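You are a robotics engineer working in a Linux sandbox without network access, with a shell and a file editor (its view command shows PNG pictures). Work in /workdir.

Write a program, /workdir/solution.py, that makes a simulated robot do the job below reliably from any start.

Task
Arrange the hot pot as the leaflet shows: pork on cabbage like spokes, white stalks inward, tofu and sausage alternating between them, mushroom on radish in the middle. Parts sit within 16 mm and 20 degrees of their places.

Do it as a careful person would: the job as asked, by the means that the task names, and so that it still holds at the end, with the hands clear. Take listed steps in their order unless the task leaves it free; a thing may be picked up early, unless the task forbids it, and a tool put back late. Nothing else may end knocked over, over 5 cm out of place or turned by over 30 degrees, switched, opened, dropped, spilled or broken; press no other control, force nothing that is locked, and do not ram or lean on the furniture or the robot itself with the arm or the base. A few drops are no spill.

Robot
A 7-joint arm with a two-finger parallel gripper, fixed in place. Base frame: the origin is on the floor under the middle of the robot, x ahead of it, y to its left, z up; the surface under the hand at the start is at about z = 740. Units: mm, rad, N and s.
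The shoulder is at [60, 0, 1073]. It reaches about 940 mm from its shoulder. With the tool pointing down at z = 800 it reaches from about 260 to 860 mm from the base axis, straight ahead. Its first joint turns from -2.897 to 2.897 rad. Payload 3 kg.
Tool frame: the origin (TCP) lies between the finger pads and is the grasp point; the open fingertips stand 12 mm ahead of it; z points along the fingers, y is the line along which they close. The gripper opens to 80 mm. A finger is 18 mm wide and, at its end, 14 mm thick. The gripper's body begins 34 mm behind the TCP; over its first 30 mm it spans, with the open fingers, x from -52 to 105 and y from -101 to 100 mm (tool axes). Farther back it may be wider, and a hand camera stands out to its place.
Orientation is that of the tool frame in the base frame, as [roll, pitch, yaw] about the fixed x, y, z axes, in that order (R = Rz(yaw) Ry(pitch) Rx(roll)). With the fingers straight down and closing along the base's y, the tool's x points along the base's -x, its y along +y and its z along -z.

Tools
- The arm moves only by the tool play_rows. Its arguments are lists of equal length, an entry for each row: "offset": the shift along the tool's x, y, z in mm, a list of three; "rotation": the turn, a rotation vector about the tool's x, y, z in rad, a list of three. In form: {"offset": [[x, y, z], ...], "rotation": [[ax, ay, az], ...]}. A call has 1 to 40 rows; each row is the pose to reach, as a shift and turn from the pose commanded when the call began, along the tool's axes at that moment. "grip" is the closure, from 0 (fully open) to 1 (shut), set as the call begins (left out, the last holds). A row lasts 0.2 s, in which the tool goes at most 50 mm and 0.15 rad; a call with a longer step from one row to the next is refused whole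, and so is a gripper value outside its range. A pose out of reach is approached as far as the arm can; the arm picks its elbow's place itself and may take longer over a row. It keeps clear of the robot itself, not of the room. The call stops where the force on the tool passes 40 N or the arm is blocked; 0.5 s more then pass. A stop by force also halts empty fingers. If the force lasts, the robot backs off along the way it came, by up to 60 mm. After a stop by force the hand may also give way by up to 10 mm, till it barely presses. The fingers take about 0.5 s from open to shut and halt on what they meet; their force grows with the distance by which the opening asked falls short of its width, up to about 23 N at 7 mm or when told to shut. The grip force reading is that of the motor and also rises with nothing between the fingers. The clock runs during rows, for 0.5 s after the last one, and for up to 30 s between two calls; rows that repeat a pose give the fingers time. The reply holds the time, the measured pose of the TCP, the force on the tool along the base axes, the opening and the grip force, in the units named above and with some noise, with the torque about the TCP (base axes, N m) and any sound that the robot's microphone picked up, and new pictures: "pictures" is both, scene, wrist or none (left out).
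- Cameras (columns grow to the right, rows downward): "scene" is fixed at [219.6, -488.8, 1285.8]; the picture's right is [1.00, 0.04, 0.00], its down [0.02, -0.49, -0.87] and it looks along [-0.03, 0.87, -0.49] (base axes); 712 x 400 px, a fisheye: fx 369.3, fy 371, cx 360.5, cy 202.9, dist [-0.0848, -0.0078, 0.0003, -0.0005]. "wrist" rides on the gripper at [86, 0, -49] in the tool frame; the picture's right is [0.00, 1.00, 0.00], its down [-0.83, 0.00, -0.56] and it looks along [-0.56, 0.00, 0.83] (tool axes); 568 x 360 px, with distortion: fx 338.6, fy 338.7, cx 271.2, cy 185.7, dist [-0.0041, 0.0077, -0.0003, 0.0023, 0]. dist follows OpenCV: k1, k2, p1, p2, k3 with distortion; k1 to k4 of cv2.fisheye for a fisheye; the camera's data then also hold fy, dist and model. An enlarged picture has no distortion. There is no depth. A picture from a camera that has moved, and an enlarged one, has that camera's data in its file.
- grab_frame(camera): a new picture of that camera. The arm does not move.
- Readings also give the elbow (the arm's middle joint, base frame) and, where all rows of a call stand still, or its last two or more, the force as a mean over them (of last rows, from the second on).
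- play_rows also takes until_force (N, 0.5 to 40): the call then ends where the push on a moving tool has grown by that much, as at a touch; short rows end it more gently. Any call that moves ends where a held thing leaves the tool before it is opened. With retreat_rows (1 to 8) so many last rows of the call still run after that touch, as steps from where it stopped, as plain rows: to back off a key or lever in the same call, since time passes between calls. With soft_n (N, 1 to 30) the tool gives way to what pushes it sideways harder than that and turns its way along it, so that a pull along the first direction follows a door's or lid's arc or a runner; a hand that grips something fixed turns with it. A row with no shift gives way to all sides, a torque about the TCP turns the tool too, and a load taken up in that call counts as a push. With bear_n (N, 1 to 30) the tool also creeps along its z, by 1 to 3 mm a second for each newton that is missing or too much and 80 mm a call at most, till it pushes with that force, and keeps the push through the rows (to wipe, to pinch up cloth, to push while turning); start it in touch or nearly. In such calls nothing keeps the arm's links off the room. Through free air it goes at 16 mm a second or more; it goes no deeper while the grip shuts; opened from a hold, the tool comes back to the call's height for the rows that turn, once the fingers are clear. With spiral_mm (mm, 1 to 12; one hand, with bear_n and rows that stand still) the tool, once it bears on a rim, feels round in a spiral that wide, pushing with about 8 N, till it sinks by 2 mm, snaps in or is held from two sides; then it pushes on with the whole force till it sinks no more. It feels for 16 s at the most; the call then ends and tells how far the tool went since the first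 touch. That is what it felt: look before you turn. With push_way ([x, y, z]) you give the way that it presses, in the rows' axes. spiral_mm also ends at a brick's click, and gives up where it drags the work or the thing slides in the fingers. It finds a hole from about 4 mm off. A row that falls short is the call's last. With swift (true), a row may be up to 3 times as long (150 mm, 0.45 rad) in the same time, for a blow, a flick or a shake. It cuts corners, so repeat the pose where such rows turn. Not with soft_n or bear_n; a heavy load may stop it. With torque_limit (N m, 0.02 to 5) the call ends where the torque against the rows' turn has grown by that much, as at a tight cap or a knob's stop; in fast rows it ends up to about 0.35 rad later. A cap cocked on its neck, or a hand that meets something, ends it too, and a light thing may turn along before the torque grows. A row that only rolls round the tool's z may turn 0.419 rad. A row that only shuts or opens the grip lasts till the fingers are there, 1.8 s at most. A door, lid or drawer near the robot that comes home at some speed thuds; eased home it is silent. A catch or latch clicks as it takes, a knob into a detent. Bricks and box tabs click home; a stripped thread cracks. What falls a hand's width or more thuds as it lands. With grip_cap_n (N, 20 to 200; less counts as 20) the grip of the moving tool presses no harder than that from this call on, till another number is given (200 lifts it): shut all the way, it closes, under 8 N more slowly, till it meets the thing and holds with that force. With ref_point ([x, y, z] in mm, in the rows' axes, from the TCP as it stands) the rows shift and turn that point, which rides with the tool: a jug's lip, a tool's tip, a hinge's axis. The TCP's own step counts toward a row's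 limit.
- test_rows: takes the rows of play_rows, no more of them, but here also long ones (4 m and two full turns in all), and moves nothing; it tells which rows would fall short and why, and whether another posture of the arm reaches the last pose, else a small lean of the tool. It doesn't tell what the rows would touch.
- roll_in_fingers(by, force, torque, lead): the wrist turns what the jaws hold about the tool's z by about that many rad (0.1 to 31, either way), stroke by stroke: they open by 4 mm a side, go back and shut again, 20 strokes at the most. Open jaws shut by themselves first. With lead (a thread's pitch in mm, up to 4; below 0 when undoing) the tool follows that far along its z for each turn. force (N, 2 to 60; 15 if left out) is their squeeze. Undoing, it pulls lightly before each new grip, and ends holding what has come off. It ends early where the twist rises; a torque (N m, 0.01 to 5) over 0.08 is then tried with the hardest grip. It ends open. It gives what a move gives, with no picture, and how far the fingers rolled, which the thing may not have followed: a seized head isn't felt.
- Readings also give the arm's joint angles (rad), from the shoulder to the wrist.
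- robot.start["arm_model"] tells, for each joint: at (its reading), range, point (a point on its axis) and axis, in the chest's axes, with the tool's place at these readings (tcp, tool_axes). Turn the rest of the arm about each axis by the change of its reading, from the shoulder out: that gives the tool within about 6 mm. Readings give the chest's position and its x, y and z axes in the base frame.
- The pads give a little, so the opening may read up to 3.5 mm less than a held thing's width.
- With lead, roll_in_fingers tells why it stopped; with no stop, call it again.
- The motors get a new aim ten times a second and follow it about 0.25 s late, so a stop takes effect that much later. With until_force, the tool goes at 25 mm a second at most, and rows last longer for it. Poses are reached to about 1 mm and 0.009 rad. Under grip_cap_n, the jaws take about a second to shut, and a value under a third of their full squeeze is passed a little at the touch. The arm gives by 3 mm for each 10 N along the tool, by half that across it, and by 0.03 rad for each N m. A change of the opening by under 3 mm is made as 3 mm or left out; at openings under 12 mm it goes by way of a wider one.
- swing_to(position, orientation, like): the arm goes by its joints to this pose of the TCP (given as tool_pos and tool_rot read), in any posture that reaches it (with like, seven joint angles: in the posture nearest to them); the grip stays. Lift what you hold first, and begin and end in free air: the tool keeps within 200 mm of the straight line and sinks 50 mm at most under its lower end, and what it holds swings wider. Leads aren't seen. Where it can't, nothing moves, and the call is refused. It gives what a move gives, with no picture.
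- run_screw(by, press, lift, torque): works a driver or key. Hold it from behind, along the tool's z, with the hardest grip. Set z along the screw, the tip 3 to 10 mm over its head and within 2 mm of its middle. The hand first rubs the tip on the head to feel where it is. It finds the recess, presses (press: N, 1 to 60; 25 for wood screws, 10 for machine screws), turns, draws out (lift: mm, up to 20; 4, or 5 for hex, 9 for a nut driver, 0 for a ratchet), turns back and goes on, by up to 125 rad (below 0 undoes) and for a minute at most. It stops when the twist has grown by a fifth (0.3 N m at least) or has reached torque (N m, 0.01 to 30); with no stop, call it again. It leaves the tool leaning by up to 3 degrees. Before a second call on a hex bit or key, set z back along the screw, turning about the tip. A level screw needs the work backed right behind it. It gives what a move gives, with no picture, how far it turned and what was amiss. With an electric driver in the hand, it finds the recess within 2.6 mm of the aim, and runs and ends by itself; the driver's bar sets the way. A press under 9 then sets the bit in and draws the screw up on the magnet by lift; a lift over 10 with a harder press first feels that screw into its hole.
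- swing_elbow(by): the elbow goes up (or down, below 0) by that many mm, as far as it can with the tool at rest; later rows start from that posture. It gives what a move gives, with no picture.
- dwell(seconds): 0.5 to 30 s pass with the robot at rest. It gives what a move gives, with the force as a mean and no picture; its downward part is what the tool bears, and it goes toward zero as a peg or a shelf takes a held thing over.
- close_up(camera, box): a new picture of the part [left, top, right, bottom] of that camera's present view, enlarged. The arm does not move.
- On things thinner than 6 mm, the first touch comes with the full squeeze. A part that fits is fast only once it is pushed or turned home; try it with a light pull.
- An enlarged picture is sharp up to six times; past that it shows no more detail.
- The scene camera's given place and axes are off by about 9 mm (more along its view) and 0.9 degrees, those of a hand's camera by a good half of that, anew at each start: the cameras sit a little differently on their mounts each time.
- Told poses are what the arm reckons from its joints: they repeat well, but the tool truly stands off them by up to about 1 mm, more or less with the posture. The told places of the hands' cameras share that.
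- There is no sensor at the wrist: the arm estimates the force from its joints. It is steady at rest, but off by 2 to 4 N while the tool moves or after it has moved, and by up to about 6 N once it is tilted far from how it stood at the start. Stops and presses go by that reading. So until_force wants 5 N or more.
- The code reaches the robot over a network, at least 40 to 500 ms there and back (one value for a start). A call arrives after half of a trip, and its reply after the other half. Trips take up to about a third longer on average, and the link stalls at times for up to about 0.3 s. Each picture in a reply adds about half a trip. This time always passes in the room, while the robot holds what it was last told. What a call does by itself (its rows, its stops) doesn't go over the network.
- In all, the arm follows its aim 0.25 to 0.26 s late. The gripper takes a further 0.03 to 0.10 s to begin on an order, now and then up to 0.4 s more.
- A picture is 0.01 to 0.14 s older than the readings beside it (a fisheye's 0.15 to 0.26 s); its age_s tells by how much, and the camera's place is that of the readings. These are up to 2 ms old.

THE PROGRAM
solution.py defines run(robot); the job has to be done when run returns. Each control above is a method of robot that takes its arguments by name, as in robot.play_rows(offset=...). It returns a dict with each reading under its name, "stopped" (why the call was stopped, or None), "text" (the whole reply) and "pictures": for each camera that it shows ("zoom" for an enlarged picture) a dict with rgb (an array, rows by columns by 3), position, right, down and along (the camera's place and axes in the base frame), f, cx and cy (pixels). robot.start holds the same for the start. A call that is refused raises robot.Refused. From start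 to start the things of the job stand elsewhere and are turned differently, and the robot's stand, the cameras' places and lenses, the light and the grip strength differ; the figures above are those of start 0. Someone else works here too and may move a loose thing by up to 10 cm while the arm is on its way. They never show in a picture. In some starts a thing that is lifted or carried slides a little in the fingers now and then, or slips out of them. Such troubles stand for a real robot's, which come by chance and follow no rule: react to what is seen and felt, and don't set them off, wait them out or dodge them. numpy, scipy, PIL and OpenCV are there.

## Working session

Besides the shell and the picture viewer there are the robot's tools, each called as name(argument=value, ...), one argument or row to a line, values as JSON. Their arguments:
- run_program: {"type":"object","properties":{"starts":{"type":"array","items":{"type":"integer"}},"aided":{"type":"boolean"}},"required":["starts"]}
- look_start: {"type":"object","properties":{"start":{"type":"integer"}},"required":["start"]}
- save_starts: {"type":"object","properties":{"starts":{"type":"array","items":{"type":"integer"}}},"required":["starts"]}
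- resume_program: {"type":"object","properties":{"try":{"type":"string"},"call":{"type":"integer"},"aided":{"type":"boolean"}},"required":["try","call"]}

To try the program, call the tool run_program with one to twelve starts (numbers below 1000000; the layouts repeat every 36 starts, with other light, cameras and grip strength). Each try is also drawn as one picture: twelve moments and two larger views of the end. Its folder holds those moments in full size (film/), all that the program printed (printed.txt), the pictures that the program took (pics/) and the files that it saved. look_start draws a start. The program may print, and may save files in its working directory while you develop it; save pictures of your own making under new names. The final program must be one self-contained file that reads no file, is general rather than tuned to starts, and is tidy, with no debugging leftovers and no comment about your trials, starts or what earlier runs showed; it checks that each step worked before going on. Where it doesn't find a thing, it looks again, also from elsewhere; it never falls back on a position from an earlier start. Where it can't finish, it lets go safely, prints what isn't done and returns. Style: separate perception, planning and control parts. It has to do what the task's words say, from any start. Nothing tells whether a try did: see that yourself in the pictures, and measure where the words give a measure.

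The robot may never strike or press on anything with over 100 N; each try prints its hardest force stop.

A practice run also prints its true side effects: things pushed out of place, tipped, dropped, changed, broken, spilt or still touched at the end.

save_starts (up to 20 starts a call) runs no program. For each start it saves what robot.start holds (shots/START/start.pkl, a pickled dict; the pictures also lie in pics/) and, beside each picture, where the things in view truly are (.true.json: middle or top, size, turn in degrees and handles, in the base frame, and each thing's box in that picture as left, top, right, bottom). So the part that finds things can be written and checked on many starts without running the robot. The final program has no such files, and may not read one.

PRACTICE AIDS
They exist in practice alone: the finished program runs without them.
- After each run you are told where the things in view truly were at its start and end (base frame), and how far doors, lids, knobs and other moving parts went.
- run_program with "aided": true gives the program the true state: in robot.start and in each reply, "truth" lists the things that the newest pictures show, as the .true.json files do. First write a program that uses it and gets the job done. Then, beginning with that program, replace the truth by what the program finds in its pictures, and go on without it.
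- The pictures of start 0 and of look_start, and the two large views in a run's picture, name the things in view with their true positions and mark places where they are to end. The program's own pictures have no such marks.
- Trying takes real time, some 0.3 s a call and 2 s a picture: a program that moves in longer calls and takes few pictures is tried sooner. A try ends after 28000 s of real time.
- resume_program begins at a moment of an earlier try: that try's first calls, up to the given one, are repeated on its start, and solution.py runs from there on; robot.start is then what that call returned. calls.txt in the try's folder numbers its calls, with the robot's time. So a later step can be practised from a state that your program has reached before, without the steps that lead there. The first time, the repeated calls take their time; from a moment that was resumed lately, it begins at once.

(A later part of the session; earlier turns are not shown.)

```bash
cd /workdir; cat src/d_find.py
```

```text
NEARBY = (2.5, 2.5, 2.5, 0.1, 0.17, 0.17)
LEVEL_BONUS = 0.1


class Finder:
    """Finds the pieces of food in views, by fitting their known shapes to colour outlines and edges."""

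    def __init__(self, scene, palette):
        self.scene, self.palette = scene, palette
        self.rng = np.random.default_rng(0)

    def prepare(self, view):
        if view.shares is None:
            self.palette.classify(view)
            view.mask(apply(self.scene.leaflet, LEAFLET.corners), 2)
        return view

    def find_furniture(self, views):
        self.scene.boards = [find_board(views, self.scene, colour, self.rng) for colour in BOARD_COLOURS]
        self.scene.leaflet = find_leaflet(views, self.scene, self.rng)
        for view in views:
            view.mask(apply(self.scene.leaflet, LEAFLET.corners), 2)

    def spots(self, kind, views, around, reach, lift=0):
        """The places near a point whose colour is most like the kind's, best first, each with how like it is."""
        grain = 2.5
        points = plan_grid(pose_of(around, self.scene.counter[:3, :3]), (-reach[0], reach[0]), (-reach[1], reach[1]),
                           TABLE_Z + 8 + kind.solid.size[2] * 0.75 + lift, grain)
        views = [self.prepare(view) for view in views]
        chances = [likeness(view, kind.name) for view in views]
        for (view, chance), piece in itertools.product(zip(views, chances), self.scene.pieces):
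            if piece.seen_closely and (piece.kind is kind or not self.scene.in_pot(piece)):
                chance[view.covered_by(apply(piece.pose, piece.kind.solid.corners))] = 0
        image, weight = merged(views, chances, points)
        usable = np.float32((weight > 1e-3) & (self.scene.inside_counter(points) > 3))
        offsets = np.dstack(np.mgrid[-24:25, -24:25]) * grain
        score = np.zeros_like(image)
        for angle in np.arange(0, np.pi, np.pi / 8 if kind.symmetry == 1 else np.pi):
            inset = (abs(offsets @ spin(angle)[:2, :2]) / (kind.solid.size[:2] / 2)) ** 3
            inner, outer = np.float32(inset.sum(axis=2) < 0.8), np.float32(abs(inset.sum(axis=2) - 2.6) < 1.2)
            inside, outside = (cv2.filter2D(image * usable, -1, k / k.sum()) /
                               np.maximum(cv2.filter2D(usable, -1, k / k.sum()), 0.6) for k in (inner, outer))
            score = np.maximum(score, inside - outside)
        peaks = (score == ndimage.maximum_filter(score, int(kind.solid.size[1] * 0.9 / grain))) & (score > 0.15)
        return sorted(zip(score[peaks], points[peaks]), key=lambda spot: -spot[0])[:2 * kind.count + 10]

    def patches(self, kind, views, centre, others):
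        """The views' parts around a point, less what the pot's wall and other pieces hide."""
        patches = []
        for view in map(self.prepare, views):
            valid = view.valid.copy()
            for panel in self.scene.pot_panels():
                offset = panel[1:3].mean(axis=0) - centre
                if offset[:2] @ unit(view.eye[:2] - centre[:2]) > 0.7 * np.linalg.norm(offset[:2]) and offset[2] > 0:
                    valid[view.covered_by(panel)] = 0
            for other in others:
                nearer = np.linalg.norm(centre - view.eye) - np.linalg.norm(other.centre - view.eye)
                if nearer > 5 and apart(other.centre, centre) < 100 and other.centre[2] > centre[2] - 10:
                    valid[view.covered_by(apply(other.pose, other.kind.solid.corners))] = 0
            patches.append(Patch(view, likeness(view, kind.name), valid, centre, kind.solid.radius + 28))
        return patches

    def scorer(self, kind, patches, others):
        def score(poses):
            sunk, loose = self.scene.unrest(kind.solid, poses, others)
            value = np.mean([patch.match(kind.solid, poses)[0] for patch in patches], axis=0)
            if kind in (PORK, CABBAGE, MUSHROOM) and len(patches) > 1:
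                pairs = itertools.combinations([patch.pattern(kind.solid, poses) for patch in patches], 2)
                value += 0.35 * np.mean([(a * b).sum(axis=1) for a, b in pairs], axis=0)
            return value - 0.03 * np.maximum(sunk - 1, 0) - 0.02 * np.clip(loose - 0.5, 0, 7)
        return score

    def search(self, score, pose, spread, period, samples, rounds):
        """The best pose within a spread of (x, y, z, yaw, tilt, tilt) around the given one."""
        def poses(x):
            return pose_of(pose[:3, 3] + x[..., :3], turn(x[..., [4, 5, 3]] * (1, 1, 0)) @ spin(x[..., 3]) @ pose[:3, :3])

        starts = self.rng.normal(size=(samples, 6)) * spread
        starts[::3, 4:] = 0
        starts = starts[np.argsort(-score(poses(starts)))[:samples // 20]]
        starts = np.repeat(starts, 10, axis=0)
        starts += self.rng.normal(size=starts.shape) * np.minimum(spread, (4, 4, 4, 0.3, 0.25, 0.25)) / 2
        starts = starts[np.argsort(-score(poses(starts)))[:32]]
        starts[:, 3] = starts[0, 3] + wrapped(starts[:, 3] - starts[0, 3], period)
        best, value = evolve(lambda x: score(poses(x)), starts, rounds, self.rng)
        return poses(best), value

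    def tumbled(self, solid, score, spot, rounds):
        """Good poses near a spot, with their scores, for a piece that may lie any way up and lean on anything."""
        rotations = Rotation.random(4000, self.rng).as_matrix()
        starts = raised(pose_of(self.rng.normal(spot, 9, (4000, 3)), rotations), TABLE_Z + solid.depth(rotations)[:, None])
        starts = starts[np.argsort(-score(starts))[:6]]
        results = [self.search(score, start, (5, 5, 5, 0.25, 0.3, 0.3), 2 * np.pi, 300, 15) for start in starts]
        pose, value = self.search(score, max(results, key=lambda result: result[1])[0], NEARBY, 2 * np.pi, 200, rounds)
        return [(pose, value - LEVEL_BONUS)]

    def fit(self, kind, views, spot, others, known=None, afresh=True, tumbled=False, rounds=30):
        """The piece of this kind at a spot, as the views show it. A known pose is refined, and others are tried."""
        patches = self.patches(kind, views, spot, others)
        score = self.scorer(kind, patches, others)
        half = kind.solid.size / 2
        results = [] if known is None else [self.search(score, known, NEARBY, 2 * np.pi, 200, rounds)]
        lies = [(np.eye(3), half[2], np.pi / 2 if kind is TOFU else np.pi), (ON_SIDE, half[1], np.pi)]
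        for lie, height, period in lies[:2 if tumbled or kind in (TOFU, SAUSAGE) else 1] * afresh:
            start = pose_of([*spot[:2], self.scene.floor_under(spot, others) + height], lie)
            pose = self.search(score, start, (4, 4, 4, 2, 0.25, 0.25), period, 400, rounds // 2)[0]
            results.append(self.search(score, self.right_way_round(kind, pose, views), NEARBY, 2 * np.pi, 200, rounds))
        if tumbled:
            results += self.tumbled(kind.solid, score, spot, rounds)
        pose, value = max(results, key=lambda result: result[1] + 0.5 * tumbled * quality(kind, result[0], patches))
        pose = self.right_way_round(kind, pose, views)
        if angle_between(pose[:3, 2], UP) < 0.3:
            level = pose_of([*pose[:2, 3], self.scene.floor_under(pose[:3, 3], others) + half[2]], spin(heading(pose)))
            level, level_value = self.search(score, level, (2, 2, 0, 0.06, 0, 0), 2 * np.pi, 100, 10)
            pose = level if level_value + LEVEL_BONUS > value else pose
        return Piece(kind, self.right_side_up(pose, known), quality(kind, pose, patches))

    def right_side_up(self, pose, known):
        """A piece on its side has tipped off a board or the pot's rim and faces away from it, unless it is known."""
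        if pose[2, 2] > 0.4:
            return pose
        board = min(self.scene.boards, key=lambda board: apart(board[:3, 3], pose[:3, 3]))
        top = board[:3, :3] @ ((pose[:3, 3] - board[:3, 3]) @ board[:3, :3] / BOARD.size * (1, 1, 0)) ** 7
        beyond_rim = apart(pose[:3, 3], self.scene.pot[:3, 3]) - POT_RADIUS
        if beyond_rim < min(BOARD.distance(board, pose[:3, 3]), 70):
            top = (pose[:3, 3] - self.scene.pot[:3, 3]) * (beyond_rim, beyond_rim, 0)
        if known is not None and known[2, 2] < 0.4 and abs(known[:3, 2] @ pose[:3, 2]) > 0.7:
            top = known[:3, 2]
        return pose if pose[:3, 2] @ top > 0 else pose @ pose_of(rotation=turn([np.pi, 0, 0]))

    def right_way_round(self, kind, pose, views):
        """Turns a pose that fits the outline so that the leaf or the fat, and the top, are where they are seen."""
        if pose[2, 2] < 0:
            pose = pose @ pose_of(rotation=turn([np.pi, 0, 0]))
        if kind.symmetry != 1:
            return pose
        if kind is CABBAGE:
            marks = np.array([(x, y, 8) for x in (22, 26, 30) for y in (-10, -7, 7, 10)])
        else:
            marks = np.array([(x, y, 6) for x in range(-22, 23, 4) for y in (-13.5, -5)])
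        points = apply(pose, np.array([marks, marks * (-1, -1, 1)]))
        lead = 0
        for view in views:
            red, blue = self.palette.features(view.sample(view.rgb, points).astype(np.float32))
            mark = (-blue if kind is CABBAGE else red).clip(-1, 1)
            lead += ((mark[0] - mark[1]) * (view.sample(view.valid, points) > 0).all(axis=0)).sum()
        return pose if lead >= 0 else pose @ pose_of(rotation=spin(np.pi))

    def agreement(self, piece, views):
        """For each view: how well it bears out the piece where it is believed to be, and how much of it is in view."""
        patches = self.patches(piece.kind, views, piece.centre, self.scene.besides(piece))
        fits, shares = np.array([patch.match(piece.kind.solid, piece.pose[None]) for patch in patches])[..., 0].T
        return fits / np.maximum(shares, 0.3), shares

    def revise(self, piece, views, wanted):
        """Corrects a piece's pose from these views if they show it, and forgets the piece if it is not there."""
        fits, shares = self.agreement(piece, views)
        shown = shares > (0.4 if wanted else 0.7)
        if not wanted and (shown.sum() < 2 or piece.seen_closely and fits[shown].min() > 0.8 * piece.quality):
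            return
        views = [view for view, shows in zip(views, shown) if shows] or views
        suspect = piece.setbacks > 0 or piece.quality < piece.kind.least + 0.15
        found = self.fit(piece.kind, views, piece.centre, self.scene.besides(piece), piece.pose,
                         tumbled=wanted and suspect)
        if found.quality < piece.kind.least:
            self.scene.forget(piece)
        else:
            piece.pose, piece.quality, piece.seen_closely = found.pose, found.quality, True

    def has_moved(self, piece, view):
        """Whether a view that should show a piece does not show it where it was."""
        if not piece.seen_closely or self.scene.lying_on(piece) or angle_between(view.eye - piece.centre, UP) > 0.9:
            return False
        (fit,), (share,) = self.agreement(piece, [view])
        return share > 0.6 and fit < 0.45 * piece.quality

    def pot_has_moved(self, view):
        """Whether a view that should show a part of the pot's far rim does not show it there."""
        outward = np.column_stack([circle(1, 120), np.zeros(120)])
        middle = np.array([*self.scene.pot[:2, 3], POT_RIM_Z])
        points = middle + np.multiply.outer(POT_RADIUS + np.array([-7, 7]), outward)
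        seen = self.prepare(view).sample(view.valid, points).all(axis=0)
        seen &= (np.sum((points[0] - view.eye) * outward, axis=1) > 0) & (angle_between(view.eye - points[0], UP) < 1)
        inside, outside = view.sample(np.log(blur(view.rgb[..., 0].astype(np.float32), 1.5) + 10), points)
        return seen.sum() >= 8 and np.mean((outside - inside)[seen] > 0.25) < 0.4

    def refine(self, piece, views):
        """By how much these views shift a piece sideways."""
        found = self.fit(piece.kind, views, piece.centre, self.scene.besides(piece), piece.pose, afresh=False)
        return (found.centre - piece.centre) * (1, 1, 0)

    def in_hand(self, kind, view, grasp):
        """The grasp that a view shows on the piece that should be in the fingers, or None if it is not there."""
        held = np.linalg.inv(grasp)
        patch = Patch(self.prepare(view), likeness(view, kind.name), view.valid,
                      (view.tool @ held)[:3, 3], kind.solid.radius + 20, 0.4)
        spread = np.array([2.0, 1.0, 4.0, 0.15])

        def slid(x):
            return pose_of(x[..., :3], turn(x[..., 3:] * (0, 1, 0))) @ held

        def score(x):
            fits, shares = patch.match(kind.solid, view.tool @ slid(x))
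            return fits / np.maximum(shares, 0.2) - 0.02 * ((x / spread) ** 2).sum(axis=1)

        starts = self.rng.normal(size=(300, 4)) * spread * 1.3
        best, value = evolve(score, starts[np.argsort(-score(starts))[:24]], 20, self.rng)
        if value < 0.33:
            return None
        return np.linalg.inv(slid(best)) if np.linalg.norm(best[:3]) > 4 or abs(best[3]) > 0.3 else grasp

    def fallen(self, kind, views, around, reach, known):
        """A list with a piece near a point that lies in no usual way, if there is one."""
        def free(point):
            return all(other.kind.solid.distance(other.pose, point) > 2 for other in known)

        spots = [spot for lift in (-4, 12, 28) for spot in self.spots(kind, views, around, reach, lift)]
        spots = [spot for _, spot in sorted(spots, key=lambda spot: -spot[0]) if free(spot - 4 * UP)]
        for spot in spots[:4]:
            shown = best_views(views, spot, 3)
            piece = len(shown) > 1 and self.fit(kind, shown, spot, known, tumbled=True)
            if piece and piece.quality > kind.least + 0.05 and free(piece.centre):
                return [piece]
        return []

    def discover(self, views, around, reach):
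        """Adds the pieces within reach of a point that these views show and that are not known yet."""
        for kind in KINDS:
            lacking, known, found = self.scene.lacking(kind), self.scene.pieces, []
            for _, spot in self.spots(kind, views, around, reach):
                taken = any(overlaps(spot, piece, kind) for piece in known + found)
                shown = best_views(views, spot, 3)
                if not taken and len(shown) > (0 if lacking else 1):
                    found += [self.fit(kind, shown, spot, known)]
                    found = [piece for piece in found if piece.quality >= kind.least
                             and not any(overlaps(piece.centre, other, kind) for other in known)]
            if len(found) < lacking and self.scene.lost_at is not None:
                found += self.fallen(kind, views, around, reach, known + found)
            found.sort(key=lambda piece: -piece.quality)
            known += [piece for rank, piece in enumerate(found) if rank < lacking or piece.quality > kind.least + 0.15]

    def update(self, views, around, reach, wanted=None):
        """Brings what is known of the surroundings of a point up to date."""
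        for piece in sorted(self.scene.pieces, key=lambda piece: apart(piece.centre, around)):
            if apart(piece.centre, around) < reach + 30 and (piece is wanted or not self.scene.lying_on(piece)):
                self.revise(piece, views, piece is wanted)
        self.discover(views, around, (reach, reach))


def quality(kind, pose, patches):
    """How well all the views bear out the outline of a piece at this pose."""
    fits, shares = np.array([patch.match(kind.solid, pose[None]) for patch in patches])[..., 0].T
    weakest = (fits / np.maximum(shares, 0.01))[shares >= min(0.5, shares.max())].min()
    return min(fits.sum() / max(shares.sum(), 0.7), 1.6 * weakest)


def overlaps(point, piece, kind):
    """Whether what looks like a kind at a point is better explained by a piece that is there."""
    if (piece.kind, kind) in ((CABBAGE, PORK), (RADISH, MUSHROOM), (CABBAGE, SAUSAGE), (CABBAGE, MUSHROOM)):
        return False
    return piece.kind.solid.distance(piece.pose, np.array([*point[:2], piece.centre[2]])) < 4


def best_views(views, point, count):
    """The nearest views that show the surroundings of a point."""
    ring = point + np.column_stack([circle(25, 8), np.zeros(8)])
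    shown = [view.sample(view.valid, ring[None]).mean() / np.linalg.norm(point - view.eye) for view in views]
    return [views[k] for k in np.argsort(shown)[::-1][:count] if shown[k] >= 0.4 * max(shown)]
```

```bash
cd /workdir; cat src/e_plan.py src/f_control.py
```

```text
# ======================================================================================================
# Planning
# ======================================================================================================

DOWN = np.diag([-1.0, 1.0, -1.0])
CARRY_Z = 835.0
LEAST_CLEARANCE = 1.2
RELEASE_MARGIN = 2.5


def azimuth(points):
    return np.arctan2(points[..., 1] - SHOULDER[1], points[..., 0] - SHOULDER[0])


def lean_of(hands):
    """The turn that takes a hand from pointing straight down to where it points."""
    back = -hands[..., :3, 2]
    return unit(np.cross(UP, back)) * angle_between(UP, back)[..., None]


def twist_of(hands):
    """About how far the last joint stands from the middle of its range."""
    level = turn(-lean_of(hands)) @ hands[..., :3, :3] @ DOWN
    return wrapped(heading(level) - azimuth(hands[..., :3, 3]) - WRIST_MIDDLE)


def strain(hands):
    """What these poses cost the arm: stretching, folding, twisting and leaning."""
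    axis = hands[..., :3, 2]
    flange = hands[..., :3, 3] - WRIST_BACK * axis - SHOULDER
    outward = unit(np.cross(axis, np.cross(flange * (1, 1, 0), axis)))
    reach = np.linalg.norm(flange - WRIST_OFFSET * outward, axis=-1)
    twist, lean = abs(twist_of(hands)), angle_between(axis, -UP)
    cost = (np.maximum(reach - 675, 0) / 14) ** 2 + (np.maximum(250 - reach, 0) / 16) ** 2
    cost = cost + (np.maximum(twist - 2.1, 0) / 0.16) ** 2 + (lean / 0.4) ** 2
    return cost + 1e3 * ((reach > 715) | (twist > 2.7) | (lean > 1.0))


def discomfort(clearance):
    return (np.maximum(8 - clearance, 0) / 2) ** 2


def trail(waypoints, step, angle):
    """Poses along straight lines through the waypoints. The hand turns the way that its last joint can."""
    poses = []
    for ends in map(np.array, zip(waypoints, waypoints[1:])):
        yaws = twist_of(ends) + azimuth(ends[:, :3, 3]) + WRIST_MIDDLE
        first, last = np.column_stack([ends[:, :3, 3], yaws, lean_of(ends)])
        change = abs(last - first)
        count = max(np.linalg.norm(change[:3]) / step, (change[3] + np.linalg.norm(change[4:])) / angle)
        values = np.linspace(first, last, int(count) + 2)[1:]
        poses.append(pose_of(values[:, :3], turn(values[:, 4:]) @ spin(values[:, 3]) @ DOWN))
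    return np.concatenate(poses)


def by_way_of(start, spots, goal):
    """Waypoints from a start to a goal that pass over some spots, with the hand turning evenly on the way."""
    direct = trail([start, goal], 10, 0.05)
    corners = np.array([start[:2, 3], *spots, goal[:2, 3]])
    lengths = np.cumsum(apart(corners[:-1], corners[1:]))
    hands = [direct[int(length / (lengths[-1] + 1) * len(direct))] for length in lengths[:-1]]
    return [start, *[pose_of([*spot, hand[2, 3]], spin(azimuth(spot) - azimuth(hand[:3, 3])) @ hand[:3, :3])
                     for spot, hand in zip(spots, hands)], goal]


def viewpoint(point, distance, yaw, slant):
    """The pose of the hand whose camera looks at a point, so far off the vertical."""
    rotation = spin(yaw) @ turn([0, CAMERA_SLANT - slant, 0]) @ DOWN
    sight = np.array([-np.sin(CAMERA_SLANT), 0, np.cos(CAMERA_SLANT)])
    return pose_of(point - rotation @ (CAMERA_PLACE + distance * sight), rotation)


def hand_points(gap):
    finger = FINGER + (0, gap / 2, 0)
    return np.vstack([finger, finger * (1, -1, 1), HAND])


def misplacement(piece, pose):
    """By how many mm and by what angle a piece is off a pose."""
    symmetry = piece.kind.symmetry
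    yaw = abs(wrapped(heading(piece.pose) - heading(pose), 2 * np.pi / symmetry)) if symmetry else 0
    return np.linalg.norm(piece.centre - pose[:3, 3]), np.hypot(yaw, piece.tilt)


@dataclass
class Goal:
    """The poses that a piece may be laid down in, and by how many mm and what tilt it may miss them."""
    poses: np.ndarray
    play: float
    tilt: float
    lie: np.ndarray  # the turn that takes the piece from upright to the way it is to lie


@dataclass
class Move:
    """How a piece is taken and laid down. The grasp is the hand's pose in the piece's frame."""
    grasp: np.ndarray
    grips: np.ndarray
    opening: float
    release: float
    pick: np.ndarray
    way_out: np.ndarray
    put: np.ndarray = None

    @property
    def hover(self):
        return raised(self.pick, CARRY_Z, self.way_out)

    def loaded(self, kind):
        """Points on the hand and on the piece that it holds."""
        return np.vstack([hand_points(self.release), apply(np.linalg.inv(self.grasp), kind.solid.middles[::2])])


class Grasps:
    """All the ways to take a piece that are worth a thought, as arrays, with what each costs in itself."""

    def __init__(self, piece, lie):
        kind, solid, rotation = piece.kind, Solid(piece.kind.solid.corners @ lie.T), piece.pose[:3, :3] @ lie.T
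        symmetry = kind.symmetry if lie[2, 2] > 0.5 else 1
        yaws = np.arange(4) * np.pi / 2 if symmetry else np.arctan2(*rotation[2, 1::-1]) + np.arange(12) * np.pi / 6
        axes = {yaw: abs(spin(yaw)[:, 1] @ lie).argmax() for yaw in yaws}
        yaws = [yaw for yaw in yaws if kind.grips[axes[yaw]]]
        grid = np.array(list(itertools.product(
            yaws, np.radians(np.arange(-90, 91, 15)), np.radians([0, -8, 8, -16, 16]),
            (0, -0.5, 0.5, -1, 1) if kind.symmetry == 1 else (0, -1, 1), (0.5, 3, 5, 7.5, 10.5))))
        yaw, lean, roll, along, height = grid.T
        self.axis = np.array([axes[angle] for angle in yaw])
        self.width = kind.solid.size[self.axis] + 1.5
        crosswise = (kind.symmetry == 1) & (self.axis == 1)
        along = along * np.where(crosswise, 18, 4)
        height = height - solid.size[2] / 2 + 9.5 * np.cos(lean) + 8 * abs(np.sin(lean))
        frames = pose_of(rotation=spin(yaw))
        hands = (pose_of(np.column_stack([along, 0 * along, height]),
                         turn(np.outer(roll, (1, 0, 0))) @ turn(np.outer(lean, (0, 1, 0))) @ DOWN) @ pose_of((0, 0, -2.5)))
        self.hands = pose_of(rotation=lie.T) @ frames @ hands
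        across = frames[:, :3, 1] @ rotation.T
        self.way = unit(UP - across * across[:, 2:])
        cover = np.ones(len(grid))
        for side in np.multiply.outer((-0.5, 0.5), self.width):
            pad = apply(hands, PAD) + (hands[:, :3, 1] * side[:, None])[:, None]
            pad[..., 1] = 0.8 * side[:, None]
            cover = np.minimum(cover, (solid.distance(np.eye(4), apply(frames, pad)) < 0).mean(axis=1))
        self.cost = (0.5 / (cover + 0.01) ** 2 + (along / 10) ** 2 + (roll / 0.11) ** 2 + (lean / 0.6) ** 2
                     + 4 * ((kind is PORK) & crosswise)
                     + 1e3 * ((cover < 0.2) | (self.way[:, 2] < 0.6)))
        alike = len(grid) // (symmetry or len(yaws))
        self.family = np.arange(len(grid)) % alike
        self.upright = (lean == 0) & (roll == 0) & (grid[:, 4] == 5)

    def plain(self):
        """The grasps from straight above the piece, each with its width."""
        chosen = self.upright & (self.cost < 1e3)
        return list(zip(self.hands[chosen], self.width[chosen]))


class Planner:
    """Chooses viewpoints, routes, grasps and the way to lay a piece down, so that the hand stays clear."""

    def __init__(self, scene):
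        self.scene = scene
        self.rng = np.random.default_rng(0)
        self.refused = []

    def strain(self, hands):
        """The strain, with no hope for poses like those that the arm has refused."""
        cost = strain(hands)
        for pose in self.refused:
            alike = np.sum(hands[..., :3, :3] * pose[:3, :3], axis=(-1, -2)) > 1 + 2 * np.cos(0.2)
            cost = cost + 1e3 * (alike & (apart(hands[..., :3, 3], pose[:3, 3]) < 30))
        return cost

    def clearance(self, hands, points, pieces, horizon=10):
        return self.scene.distance(apply(hands, points), pieces, horizon=horizon).min(axis=-1)

    def room(self, hands, points, pieces):
        """The clearance to the sides: being just above what a piece lies on is no lack of room."""
        return self.clearance(shifted(hands, 4 * UP), points, pieces)

    def hazard(self, points):
        """How bad it would be if a piece came down under each point."""
        cramped = (np.maximum(abs(apart(points, SHOULDER) - 500) - 130, 0) / 70) ** 2
        beyond_rim = apart(points, self.scene.pot[:3, 3]) - POT_RADIUS
        at_rim = ramp(abs(beyond_rim), 55, 30)
        at_handle = ramp(np.minimum(*[apart(points, handle) for handle in self.scene.handles()]), 90, 50)
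        at_leaflet = ramp(LEAFLET.distance(self.scene.leaflet, points * (1, 1, 0) + TABLE_Z * UP), 70, 30)
        at_edge = ramp(self.scene.inside_counter(points), 110, 30)
        return 1 + (beyond_rim < 0) + 4 * at_rim * (1 + cramped) + 10 * at_handle + 4 * at_leaflet + 25 * at_edge ** 2

    def safest_detour(self, start, goal):
        """The spots to carry a piece by, so that it passes over nothing that it could not be got back from."""
        middle = self.scene.pot[:2, 3]
        gates = [[middle + way * (POT_RADIUS + 55), middle + way * (POT_RADIUS - 55)] for way in circle(1, 36)]
        detours = [[], [middle], *gates, *[gate[::-1] for gate in gates]]

        def cost(detour):
            corners = np.array([start[:2, 3], *detour, goal[:2, 3]])
            steps = np.linspace(corners[:-1], corners[1:], 30)
            return self.hazard(np.dstack([steps, 0 * steps[..., 0]])).mean(axis=0) @ apart(corners[:-1], corners[1:])

        return min(detours, key=cost)

    def routes(self, start, goal, points, pieces, loaded=False):
        """Clear routes between two poses, the lowest first."""
        enough = self.clearance(np.array([start, goal]), points, pieces, 15).min() - 1
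        detours = ([self.safest_detour(start, goal)] if loaded else []) + [[], [self.scene.pot[:2, 3]]]
        for z, detour in itertools.product((0, 890, 980, 1080), detours):
            route = [raised(pose, z) for pose in by_way_of(start, detour, goal)][z == 0:] + [goal] * (z > 0)
            if self.clearance(trail([start, *route], 12, 0.1), points, pieces, 15).min() >= enough:
                yield route

    def viewpoints(self, point, distance, start, earlier, subject=None):
        """Poses from which to look at a point, best first: unhindered, near at hand and unlike the earlier views."""
        options = np.array(list(itertools.product((1, 1.25, 1.5), np.arange(20) * np.pi / 10, (0.3, 0.55, 0.8, 1.0))))
        hands = np.array([viewpoint(point, distance * far, yaw, slant) for far, yaw, slant in options])
        sights = unit(apply(hands, CAMERA_PLACE[None])[:, 0] - point)
        ring = point + np.column_stack([circle(18, 8), np.zeros(8)])
        if subject is not None:
            ring = apply(subject.pose, subject.kind.solid.top[::6])
        rays = ring[:, None] + np.multiply.outer(sights, np.arange(12, 90, 4.0)).transpose(0, 2, 1)[:, None]
        hidden = (self.scene.distance(rays, self.scene.besides(subject), horizon=4).min(axis=2) < 3).mean(axis=1)
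        cost = (strain(hands) + 12 * hidden + 6 * (options[:, 0] - 1) + ((options[:, 2] - 0.5) / 0.25) ** 2
                + 0.8 * abs(twist_of(hands) - twist_of(start)) + 0.3 * twist_of(hands) ** 2
                + 1e3 * (self.clearance(hands, hand_points(80), self.scene.pieces, 30) < 22))
        for view in earlier:
            cost += (np.maximum(0.75 - angle_between(sights, view.eye - point), 0) / 0.14) ** 2
        return [hands[k] for k in np.argsort(cost) if cost[k] < 1e3]

    def goal_at(self, place, base):
        """The goal of a place, drawn part of the way toward where the piece under it lies."""
        pose, count = place.pose(self.scene.pot), place.kind.symmetry or 12
        if base:
            top = base.centre + UP * base.kind.solid.depth(base.pose)
            pose = shifted(pose, (top - pose[:3, 3] + UP * place.kind.solid.size[2] / 2) * (0.4, 0.4, 1))
        return Goal(pose @ pose_of(rotation=spin(np.arange(count) * 2 * np.pi / count)), 7.5, 0.2, np.eye(3))

    def awkwardness(self, piece, spots, others):
        """How hard it would be to take a piece from these spots, for want of room or of reach."""
        from_pot = apart(spots, self.scene.pot[:3, 3])
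        walls = [np.maximum(POT_FLOOR_RADIUS - from_pot, from_pot - POT_RADIUS - 10), self.scene.inside_counter(spots),
                 LEAFLET.distance(self.scene.leaflet, spots) - 50,
                 *[apart(spots, handle) - 50 for handle in self.scene.handles()]]
        rooms = walls + [apart(spots, other.centre) - other.kind.solid.radius for other in others]
        lack = np.maximum(45 + piece.kind.solid.radius - np.array(rooms), 0) / 10
        return (lack ** 4).sum(axis=0) ** 0.5 + ((apart(spots, SHOULDER) - 530) / 130) ** 4

    def goal_aside(self, piece, upright=True):
        """A free, level spot within easy reach where the piece shows well, with any heading."""
        others = self.scene.besides(piece)
        spots = plan_grid(self.scene.counter, (-480, 481), (-160, 161), 0, 16).reshape(-1, 3)
        spots = np.vstack([spots + UP * z for z in (TABLE_Z, TABLE_Z + BOARD.size[2])])
        rings = np.array([(*xy, 0) for share in (0.1, 0.55, 1) for xy in circle(share * (piece.kind.solid.radius + 12), 12)])
        level = (self.scene.distance(spots[:, None] + rings - UP, horizon=4) < 0).all(axis=1)
        level &= (self.scene.distance(spots[:, None] + rings + 3 * UP, others, horizon=4) > 2).all(axis=1)
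        surface = np.full(len(spots), "wood", object)
        for board, colour in zip(self.scene.boards, BOARD_COLOURS):
            surface[BOARD.distance(board, spots) < 1] = colour
        by_pot = ramp(apart(spots, self.scene.pot[:3, 3]), 360, 260) + (surface == "wood")
        cost = (self.awkwardness(piece, spots, others) + by_pot * (1.5 + 8 * (piece.tilt > 1))
                + 7 * (surface == piece.kind.blends)
                + apart(spots, piece.centre) / 200 + 20 * (apart(spots, piece.centre) < 40) + 1e3 * ~level)
        lie = np.eye(3) if upright else piece.lie
        spot = spots[cost.argmin()] + UP * piece.kind.solid.depth(lie)
        return Goal(pose_of(spot, spin(np.arange(12) * np.pi / 6) @ lie), 10, 0.5 if upright else 0.1, lie)

    def laid(self, solid, aims, changes):
        """The poses of a piece held just above its aims, changed by (x, y, yaw, tilt, tilt)."""
        rotations = turn(changes[:, [3, 4, 2]] * (1, 1, 0)) @ spin(changes[:, 2]) @ aims[..., :3, :3]
        lift = 1 + solid.depth(rotations) - solid.depth(aims)
        return pose_of(aims[..., :3, 3] + np.column_stack([changes[:, :2], lift]), rotations)

    def put_cost(self, kind, grasp, release, goal, aims, changes, others):
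        poses = self.laid(kind.solid, aims, changes)
        hands, points = poses @ grasp, hand_points(release)
        shift, tilt = np.linalg.norm(changes[:, :2], axis=1), np.linalg.norm(changes[:, 3:], axis=1)
        cost = self.strain(hands) + strain(raised(hands, CARRY_Z)) + 1e3 * ((shift > goal.play) | (tilt > goal.tilt))
        cost += 3 * (shift / goal.play) ** 2 + 6 * (tilt / goal.tilt) ** 2 + (changes[:, 2] / 0.05) ** 2 * (kind.symmetry > 0)
< truncated 8 characters >sane = cost < 1e3
        if sane.any():
            cost[sane] += discomfort(self.room(hands[sane], points, others))
            cost[sane] += 10 * np.maximum(2.5 - self.clearance(hands[sane], points[::2], others), 0)
            cost[sane] += discomfort(self.room(shifted(poses[sane], 3 * UP), kind.solid.middles, others)) / 2
        return cost

    def rough_put(self, kind, grasp, release, goal, others):
        """The cost, aim and changes of the best among a few ways to lay down a piece that is held like this."""
        lean = lean_of(goal.poses @ grasp)
        inward = unit(self.scene.pot[:2, 3] - goal.poses[:, :2, 3]) * 0.7 * goal.play
        righting = -unit(lean[:, :2]) * np.minimum(np.linalg.norm(lean, axis=1), 0.8 * goal.tilt)[:, None]
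        none = np.zeros((len(lean), 1))
        changes = np.vstack([np.hstack([inward * shift, none, righting * right])
                             for shift, right in ((0, 0), (1, 0), (0, 1))])
        aims = np.tile(goal.poses, (3, 1, 1))
        costs = self.put_cost(kind, grasp, release, goal, aims, changes, others)
        return costs.min(), aims[costs.argmin()], changes[costs.argmin()]

    def fine_put(self, kind, grasp, release, goal, aim, changes, others):
        """The best pose of the hand for laying a piece down at an aim, or None if there is no clear one."""
        population = changes + self.rng.normal(size=(20, 5)) * (2, 2, 0.05, 0.05, 0.05)
        population[0] = changes
        best, score = evolve(lambda x: -self.put_cost(kind, grasp, release, goal, aim, x, others), population, 14, self.rng)
        pose = self.laid(kind.solid, aim, best[None])[0]
        path = trail([raised(pose @ grasp, CARRY_Z), pose @ grasp], 4, 0.1)
        clear = min(self.clearance(path, hand_points(release), others).min(),
                    self.clearance(path @ np.linalg.inv(grasp), kind.solid.middles, others).min() + 1)
        return pose @ grasp if clear >= LEAST_CLEARANCE and score > -1e3 else None

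    def picks(self, piece, grasps, chosen, others):
        """For the chosen grasps: what taking the piece costs, and the best opening to come with."""
        hands = piece.pose @ grasps.hands[chosen]
        costs, openings = np.full(len(chosen), np.inf), np.zeros(len(chosen))
        for width, margin in itertools.product(np.unique(grasps.width[chosen]), (7, 3.5)):
            points = hand_points(width + 2 * margin)
            some = np.nonzero((grasps.width[chosen] == width) & (costs > discomfort(margin)))[0]
            if len(some):
                cost = discomfort(margin) + discomfort(self.room(hands[some], points, others))
                cost[self.clearance(hands[some], points, others + [piece]) < LEAST_CLEARANCE + 0.5] = np.inf
                openings[some[cost < costs[some]]] = width + 2 * margin
                costs[some] = np.minimum(costs[some], cost)
        return costs, openings

    def moves(self, piece, goal):
        """Clear ways to take a piece to a goal, about the best first."""
        kind, others = piece.kind, self.scene.besides(piece)
        grasps = Grasps(piece, goal.lie)
        picks = piece.pose @ grasps.hands
        hovers = raised(picks, CARRY_Z, grasps.way)
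        costs = grasps.cost + strain(picks) + strain(hovers)
        hopes = costs + np.min([2 * strain(aim @ grasps.hands).clip(max=12) for aim in goal.poses], axis=0)
        order = np.argsort(hopes)[:min((hopes < 1e3).sum(), 4800)]
        for batch in (order[k:k + 800] for k in range(0, len(order), 800)):
            extras, openings = self.picks(piece, grasps, batch, others)
            puts, options = {}, []
            for k, extra, opening in sorted(zip(batch, extras, openings), key=lambda o: hopes[o[0]] + o[1]):
                if np.isfinite(extra) and (grasps.family[k] in puts or len(puts) < 60):
                    release = grasps.width[k] + 2 * RELEASE_MARGIN
                    if grasps.family[k] not in puts:
                        puts[grasps.family[k]] = self.rough_put(kind, grasps.hands[k], release, goal, others)[0]
                    options.append((costs[k] + extra + puts[grasps.family[k]], puts[grasps.family[k]], k, opening, release))
            for _, _, k, opening, release in sorted(option for option in options if option[1] < 60)[:40]:
                path = trail([hovers[k], picks[k]], 4, 0.1)
                clear = min(self.clearance(path, hand_points(opening), others + [piece]).min(),
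                            self.clearance(path, hand_points(grasps.width[k]), others).min())
                if clear >= LEAST_CLEARANCE and self.strain(picks[k]) < 1e3:
                    grips = np.array(kind.grips[grasps.axis[k]]) + kind.taper * grasps.hands[k, 0, 3]
                    yield Move(grasps.hands[k], grips, opening, release, picks[k], grasps.way[k])

    def finish(self, kind, move, goal, others):
        """Works out where the hand lets go in this move. Tells whether there is a clear way."""
        _, aim, changes = self.rough_put(kind, move.grasp, move.release, goal, others)
        move.put = self.fine_put(kind, move.grasp, move.release, goal, aim, changes, others)
        return move.put is not None

    def hindrance(self, piece, others, grasps):
        """How much room even the best of these grasps lacks for each finger and the hand, and how awkward the spot is."""
        cost = np.zeros(len(grasps))
        for k, (grasp, width) in enumerate(grasps):
            gaps = self.scene.distance(apply(piece.pose @ grasp, hand_points(width + 7)) + 3 * UP, others, horizon=6)
            cost[k] = sum(6 - part.min() for part in np.split(gaps, [len(FINGER), 2 * len(FINGER)]))
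        return min(cost, default=0) + 0.2 * self.awkwardness(piece, piece.centre, others)

    def slides(self, piece):
        """The shifts that a piece can be drawn by without running into things or off what it lies on."""
        solid, others = piece.kind.solid, self.scene.besides(piece)
        shifts = layers(*[(circle(length, 12), 0) for length in (15, 30, 50)])
        swept = apply(piece.pose, solid.middles) + 3 * UP + np.multiply.outer(np.linspace(0, 1, 9), shifts)[:, :, None]
        gaps = self.scene.distance(swept, others, horizon=2).min(axis=2)
        loose = self.scene.unrest(solid, shifted(piece.pose, np.vstack([0 * UP, shifts])), others)[1]
        return shifts[(gaps.min(axis=0) > gaps[0] - 2.5) & (self.scene.inside_counter(piece.centre + shifts) > 45)
                      & ((loose[1:] < loose[0] + 3) | (0.2 < piece.tilt < 1.35))]

    def remedies(self, piece):
        """What to draw by how much, as (piece, shift), so that a piece can be taken. The most helpful comes first."""
        others, grasps = self.scene.besides(piece), [] if piece.on_edge else Grasps(piece, piece.lie).plain()
        near = [other for other in others if apart(other.centre, piece.centre) < other.kind.solid.radius + 60]
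        before, options = self.hindrance(piece, near, grasps), []
        for shift in self.slides(piece):
            backward = -shift @ piece.pose[:3, 2] * piece.on_edge
            toppling = backward if piece.times_drawn < 4 else abs(backward)
            options.append((before - self.hindrance(piece.moved(shift), others, grasps) + toppling + 1, piece, shift))
        for other in near:
            rest = [third for third in near if third is not other]
            if self.hindrance(piece, rest, grasps) < before - 2 and self.scene.lying_on(other) in ([], [piece]):
                options += [(before - self.hindrance(piece, [other.moved(shift), *rest], grasps) - 2, other, shift)
                            for shift in self.slides(other)]
        options = [(gain - 0.03 * np.linalg.norm(shift), mover, shift) for gain, mover, shift in options]
        options.sort(key=lambda option: 2 * option[1].times_drawn - option[0])
        return [(mover, shift) for gain, mover, shift in options if gain > 1]

    def presses(self, piece, shift):
        """Poses in which the shut fingertips bear on a piece's top and can draw it by a shift, best first."""
        solid, others, points = piece.kind.solid, self.scene.besides(piece), hand_points(0)
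        spots = apply(piece.pose, np.vstack([np.zeros(3), solid.top[::5] * (0.8, 0.8, 0)])) + UP * (solid.radius + 15)
        tangent = spin(azimuth(piece.centre))[:, 1]
        rotations = [turn(tangent * lean) @ spin(yaw) @ DOWN
                     for lean in (0, -0.25, 0.25, -0.5, 0.5, -0.7) for yaw in np.arange(24) * np.pi / 12]
        hands = np.array([pose_of(spot - 12 * rotation[:, 2], rotation) for spot in spots for rotation in rotations])
        for _ in range(8):
            hands[:, 2, 3] -= solid.distance(piece.pose, apply(hands, points[points[:, 2] > 7])).min(axis=1)
        clearance = np.minimum(*[self.clearance(ends, points, others) for ends in (hands, shifted(hands, shift))])
        costs = (strain(hands) + (apart(apply(hands, [(0, 0, 12)])[:, 0], piece.centre) / 8) ** 2
                 + discomfort(clearance) + 1e3 * (clearance < LEAST_CLEARANCE))
        for hand in hands[np.argsort(costs)[:min(12, np.sum(costs < 1e3))]]:
            path = trail([raised(hand, CARRY_Z), hand, shifted(hand, shift), raised(shifted(hand, shift), CARRY_Z)], 4, 0.1)
            if self.clearance(path, points, others).min() >= LEAST_CLEARANCE:
                yield hand


# ======================================================================================================
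# Control
# ======================================================================================================

LIGHT_PUSH = (2.3, 6.5)


class Setback(Exception):
    """A step did not work out."""


def pose_gap(pose, others):
    """By how many mm the hand at one pose is off other poses."""
    marks = [(0, 0, 0), (40, 0, 0), (0, 40, 0)]
    return np.linalg.norm(apply(pose, marks) - apply(others, marks), axis=-1).max(axis=-1)


class Arm:
    """Moves the hand, works the fingers and takes pictures, and checks each time what came of it."""

    def __init__(self, robot):
        self.robot, self.reading = robot, robot.start
        self.mount = None
        self.asked = 80.0
        self.way_out = UP

    @property
    def pose(self):
        return tool_pose(self.reading)

    @property
    def squeezes(self):
        return self.reading["gripper_force"] > 0.5

    @property
    def elbow_sags(self):
        return abs(self.reading["joint angles"][2]) > 0.9

    def call(self, control, **arguments):
        try:
            self.reading = control(**arguments)
        except self.robot.Refused as refusal:
            raise Setback(f"a move was refused ({refusal})") from None

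    def rows(self, poses):
        steps = np.linalg.inv(self.pose) @ poses
        turns = [np.zeros(3)]
        for vector in Rotation.from_matrix(steps[:, :3, :3]).as_rotvec():
            alike = vector + np.outer((0, -2 * np.pi, 2 * np.pi), unit(vector))
            turns.append(alike[np.linalg.norm(alike - turns[-1], axis=1).argmin()])
        return {"offset": steps[:, :3, 3].tolist(), "rotation": np.array(turns[1:]).tolist()}

    def can_follow(self, route):
        try:
            return "would fall short" not in self.robot.test_rows(**self.rows(trail([self.pose, *route], 130, 0.6)))
        except self.robot.Refused:
            return False

    def play(self, route, step, **options):
        """Plays a route until it ends or something stops it. Returns the poses that are left."""
        poses = trail([self.pose, *route], step, 0.13)
        for first in range(0, len(poses), 20):
            batch = poses[first:first + 20]
            self.call(self.robot.play_rows, **self.rows(batch), **options)
            misses = pose_gap(self.pose, batch)
            if self.reading["stopped"] or misses[-1] > 15:
                return list(poses[first + misses.argmin():])
        return []

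    def follow(self, route, opening=None, step=40, slack=10, check=None, **options):
        """Goes along a route, setting the fingers on the way. Where a load stirs, it is checked before going on."""
        goal = route[-1]
        if opening is not None and opening != self.asked:
            self.asked, options["grip"] = opening, 1 - opening / 80
        for _ in range(10):
            route = self.play(route, step, **options)
            if not route or "left the tool" not in (self.reading["stopped"] or ""):
                break
            if check:
                check()
        if pose_gap(self.pose, goal) > slack:
            raise Setback(f"the hand ended {pose_gap(self.pose, goal):.0f} mm short ({self.reading['stopped']})")

    def descend(self, pose, way_out, slack, check=None):
        """Comes down to a pose slowly, and stops at a touch."""
        self.way_out = way_out
        self.follow([shifted(pose, 22 * way_out)], step=5, slack=8, check=check, until_force=7)
        self.follow([pose], step=3, slack=slack, check=check, until_force=7)

    def drag(self, pose, shift):
        """Feels down to about a pose, and shifts the hand in short steps, bearing lightly. Returns how far it got."""
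        self.descend(shifted(pose, 3 * UP), UP, slack=3)
        idle, gone = self.reading["ft_force"][2], 0.0
        while gone < 1 and self.pose[2, 3] > pose[2, 3] - 8:
            push = self.reading["ft_force"][2] - idle
            if push < LIGHT_PUSH[0] or push > LIGHT_PUSH[1]:
                step = UP * (-0.8 if push < LIGHT_PUSH[0] else 0.8)
            else:
                step = 5 * unit(shift)
                gone += 5 / np.linalg.norm(shift)
            if self.play([shifted(self.pose, step)], 3, until_force=9) or self.pose[2, 3] > pose[2, 3] + 8:
                break
        return shift * gone

    def rise(self, check=None):
        """Goes back up the way the hand came down."""
        if self.pose[2, 3] < CARRY_Z - 10:
            self.follow([raised(self.pose, CARRY_Z, self.way_out)], step=15, check=check)

    def stand(self, **options):
        self.call(self.robot.play_rows, offset=[[0, 0, 0]], rotation=[[0, 0, 0]], **options)

    def set_fingers(self, opening):
        self.asked = opening
        self.stand(grip=1 - opening / 80)
        if self.reading["stopped"] or not (self.squeezes or abs(self.reading["finger_gap"] - opening) < 1):
            self.stand()

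    def lift_elbow(self):
        """Moves near the base let the elbow sink to one side. Undoing that needs free air all round."""
        self.call(self.robot.swing_to, position=self.reading["tool_pos"], orientation=self.reading["tool_rot"],
                  like=[float(azimuth(self.pose[:3, 3])), 0, 0, 2.1, 0, 1, 0])

    def view(self):
        self.stand(pictures="wrist")
        view = View(self.reading["pictures"]["wrist"], self.pose, self.reading["finger_gap"])
        if self.mount is not None:
            view.correct(self.mount)
            view.mask_fingers()
        return view
```

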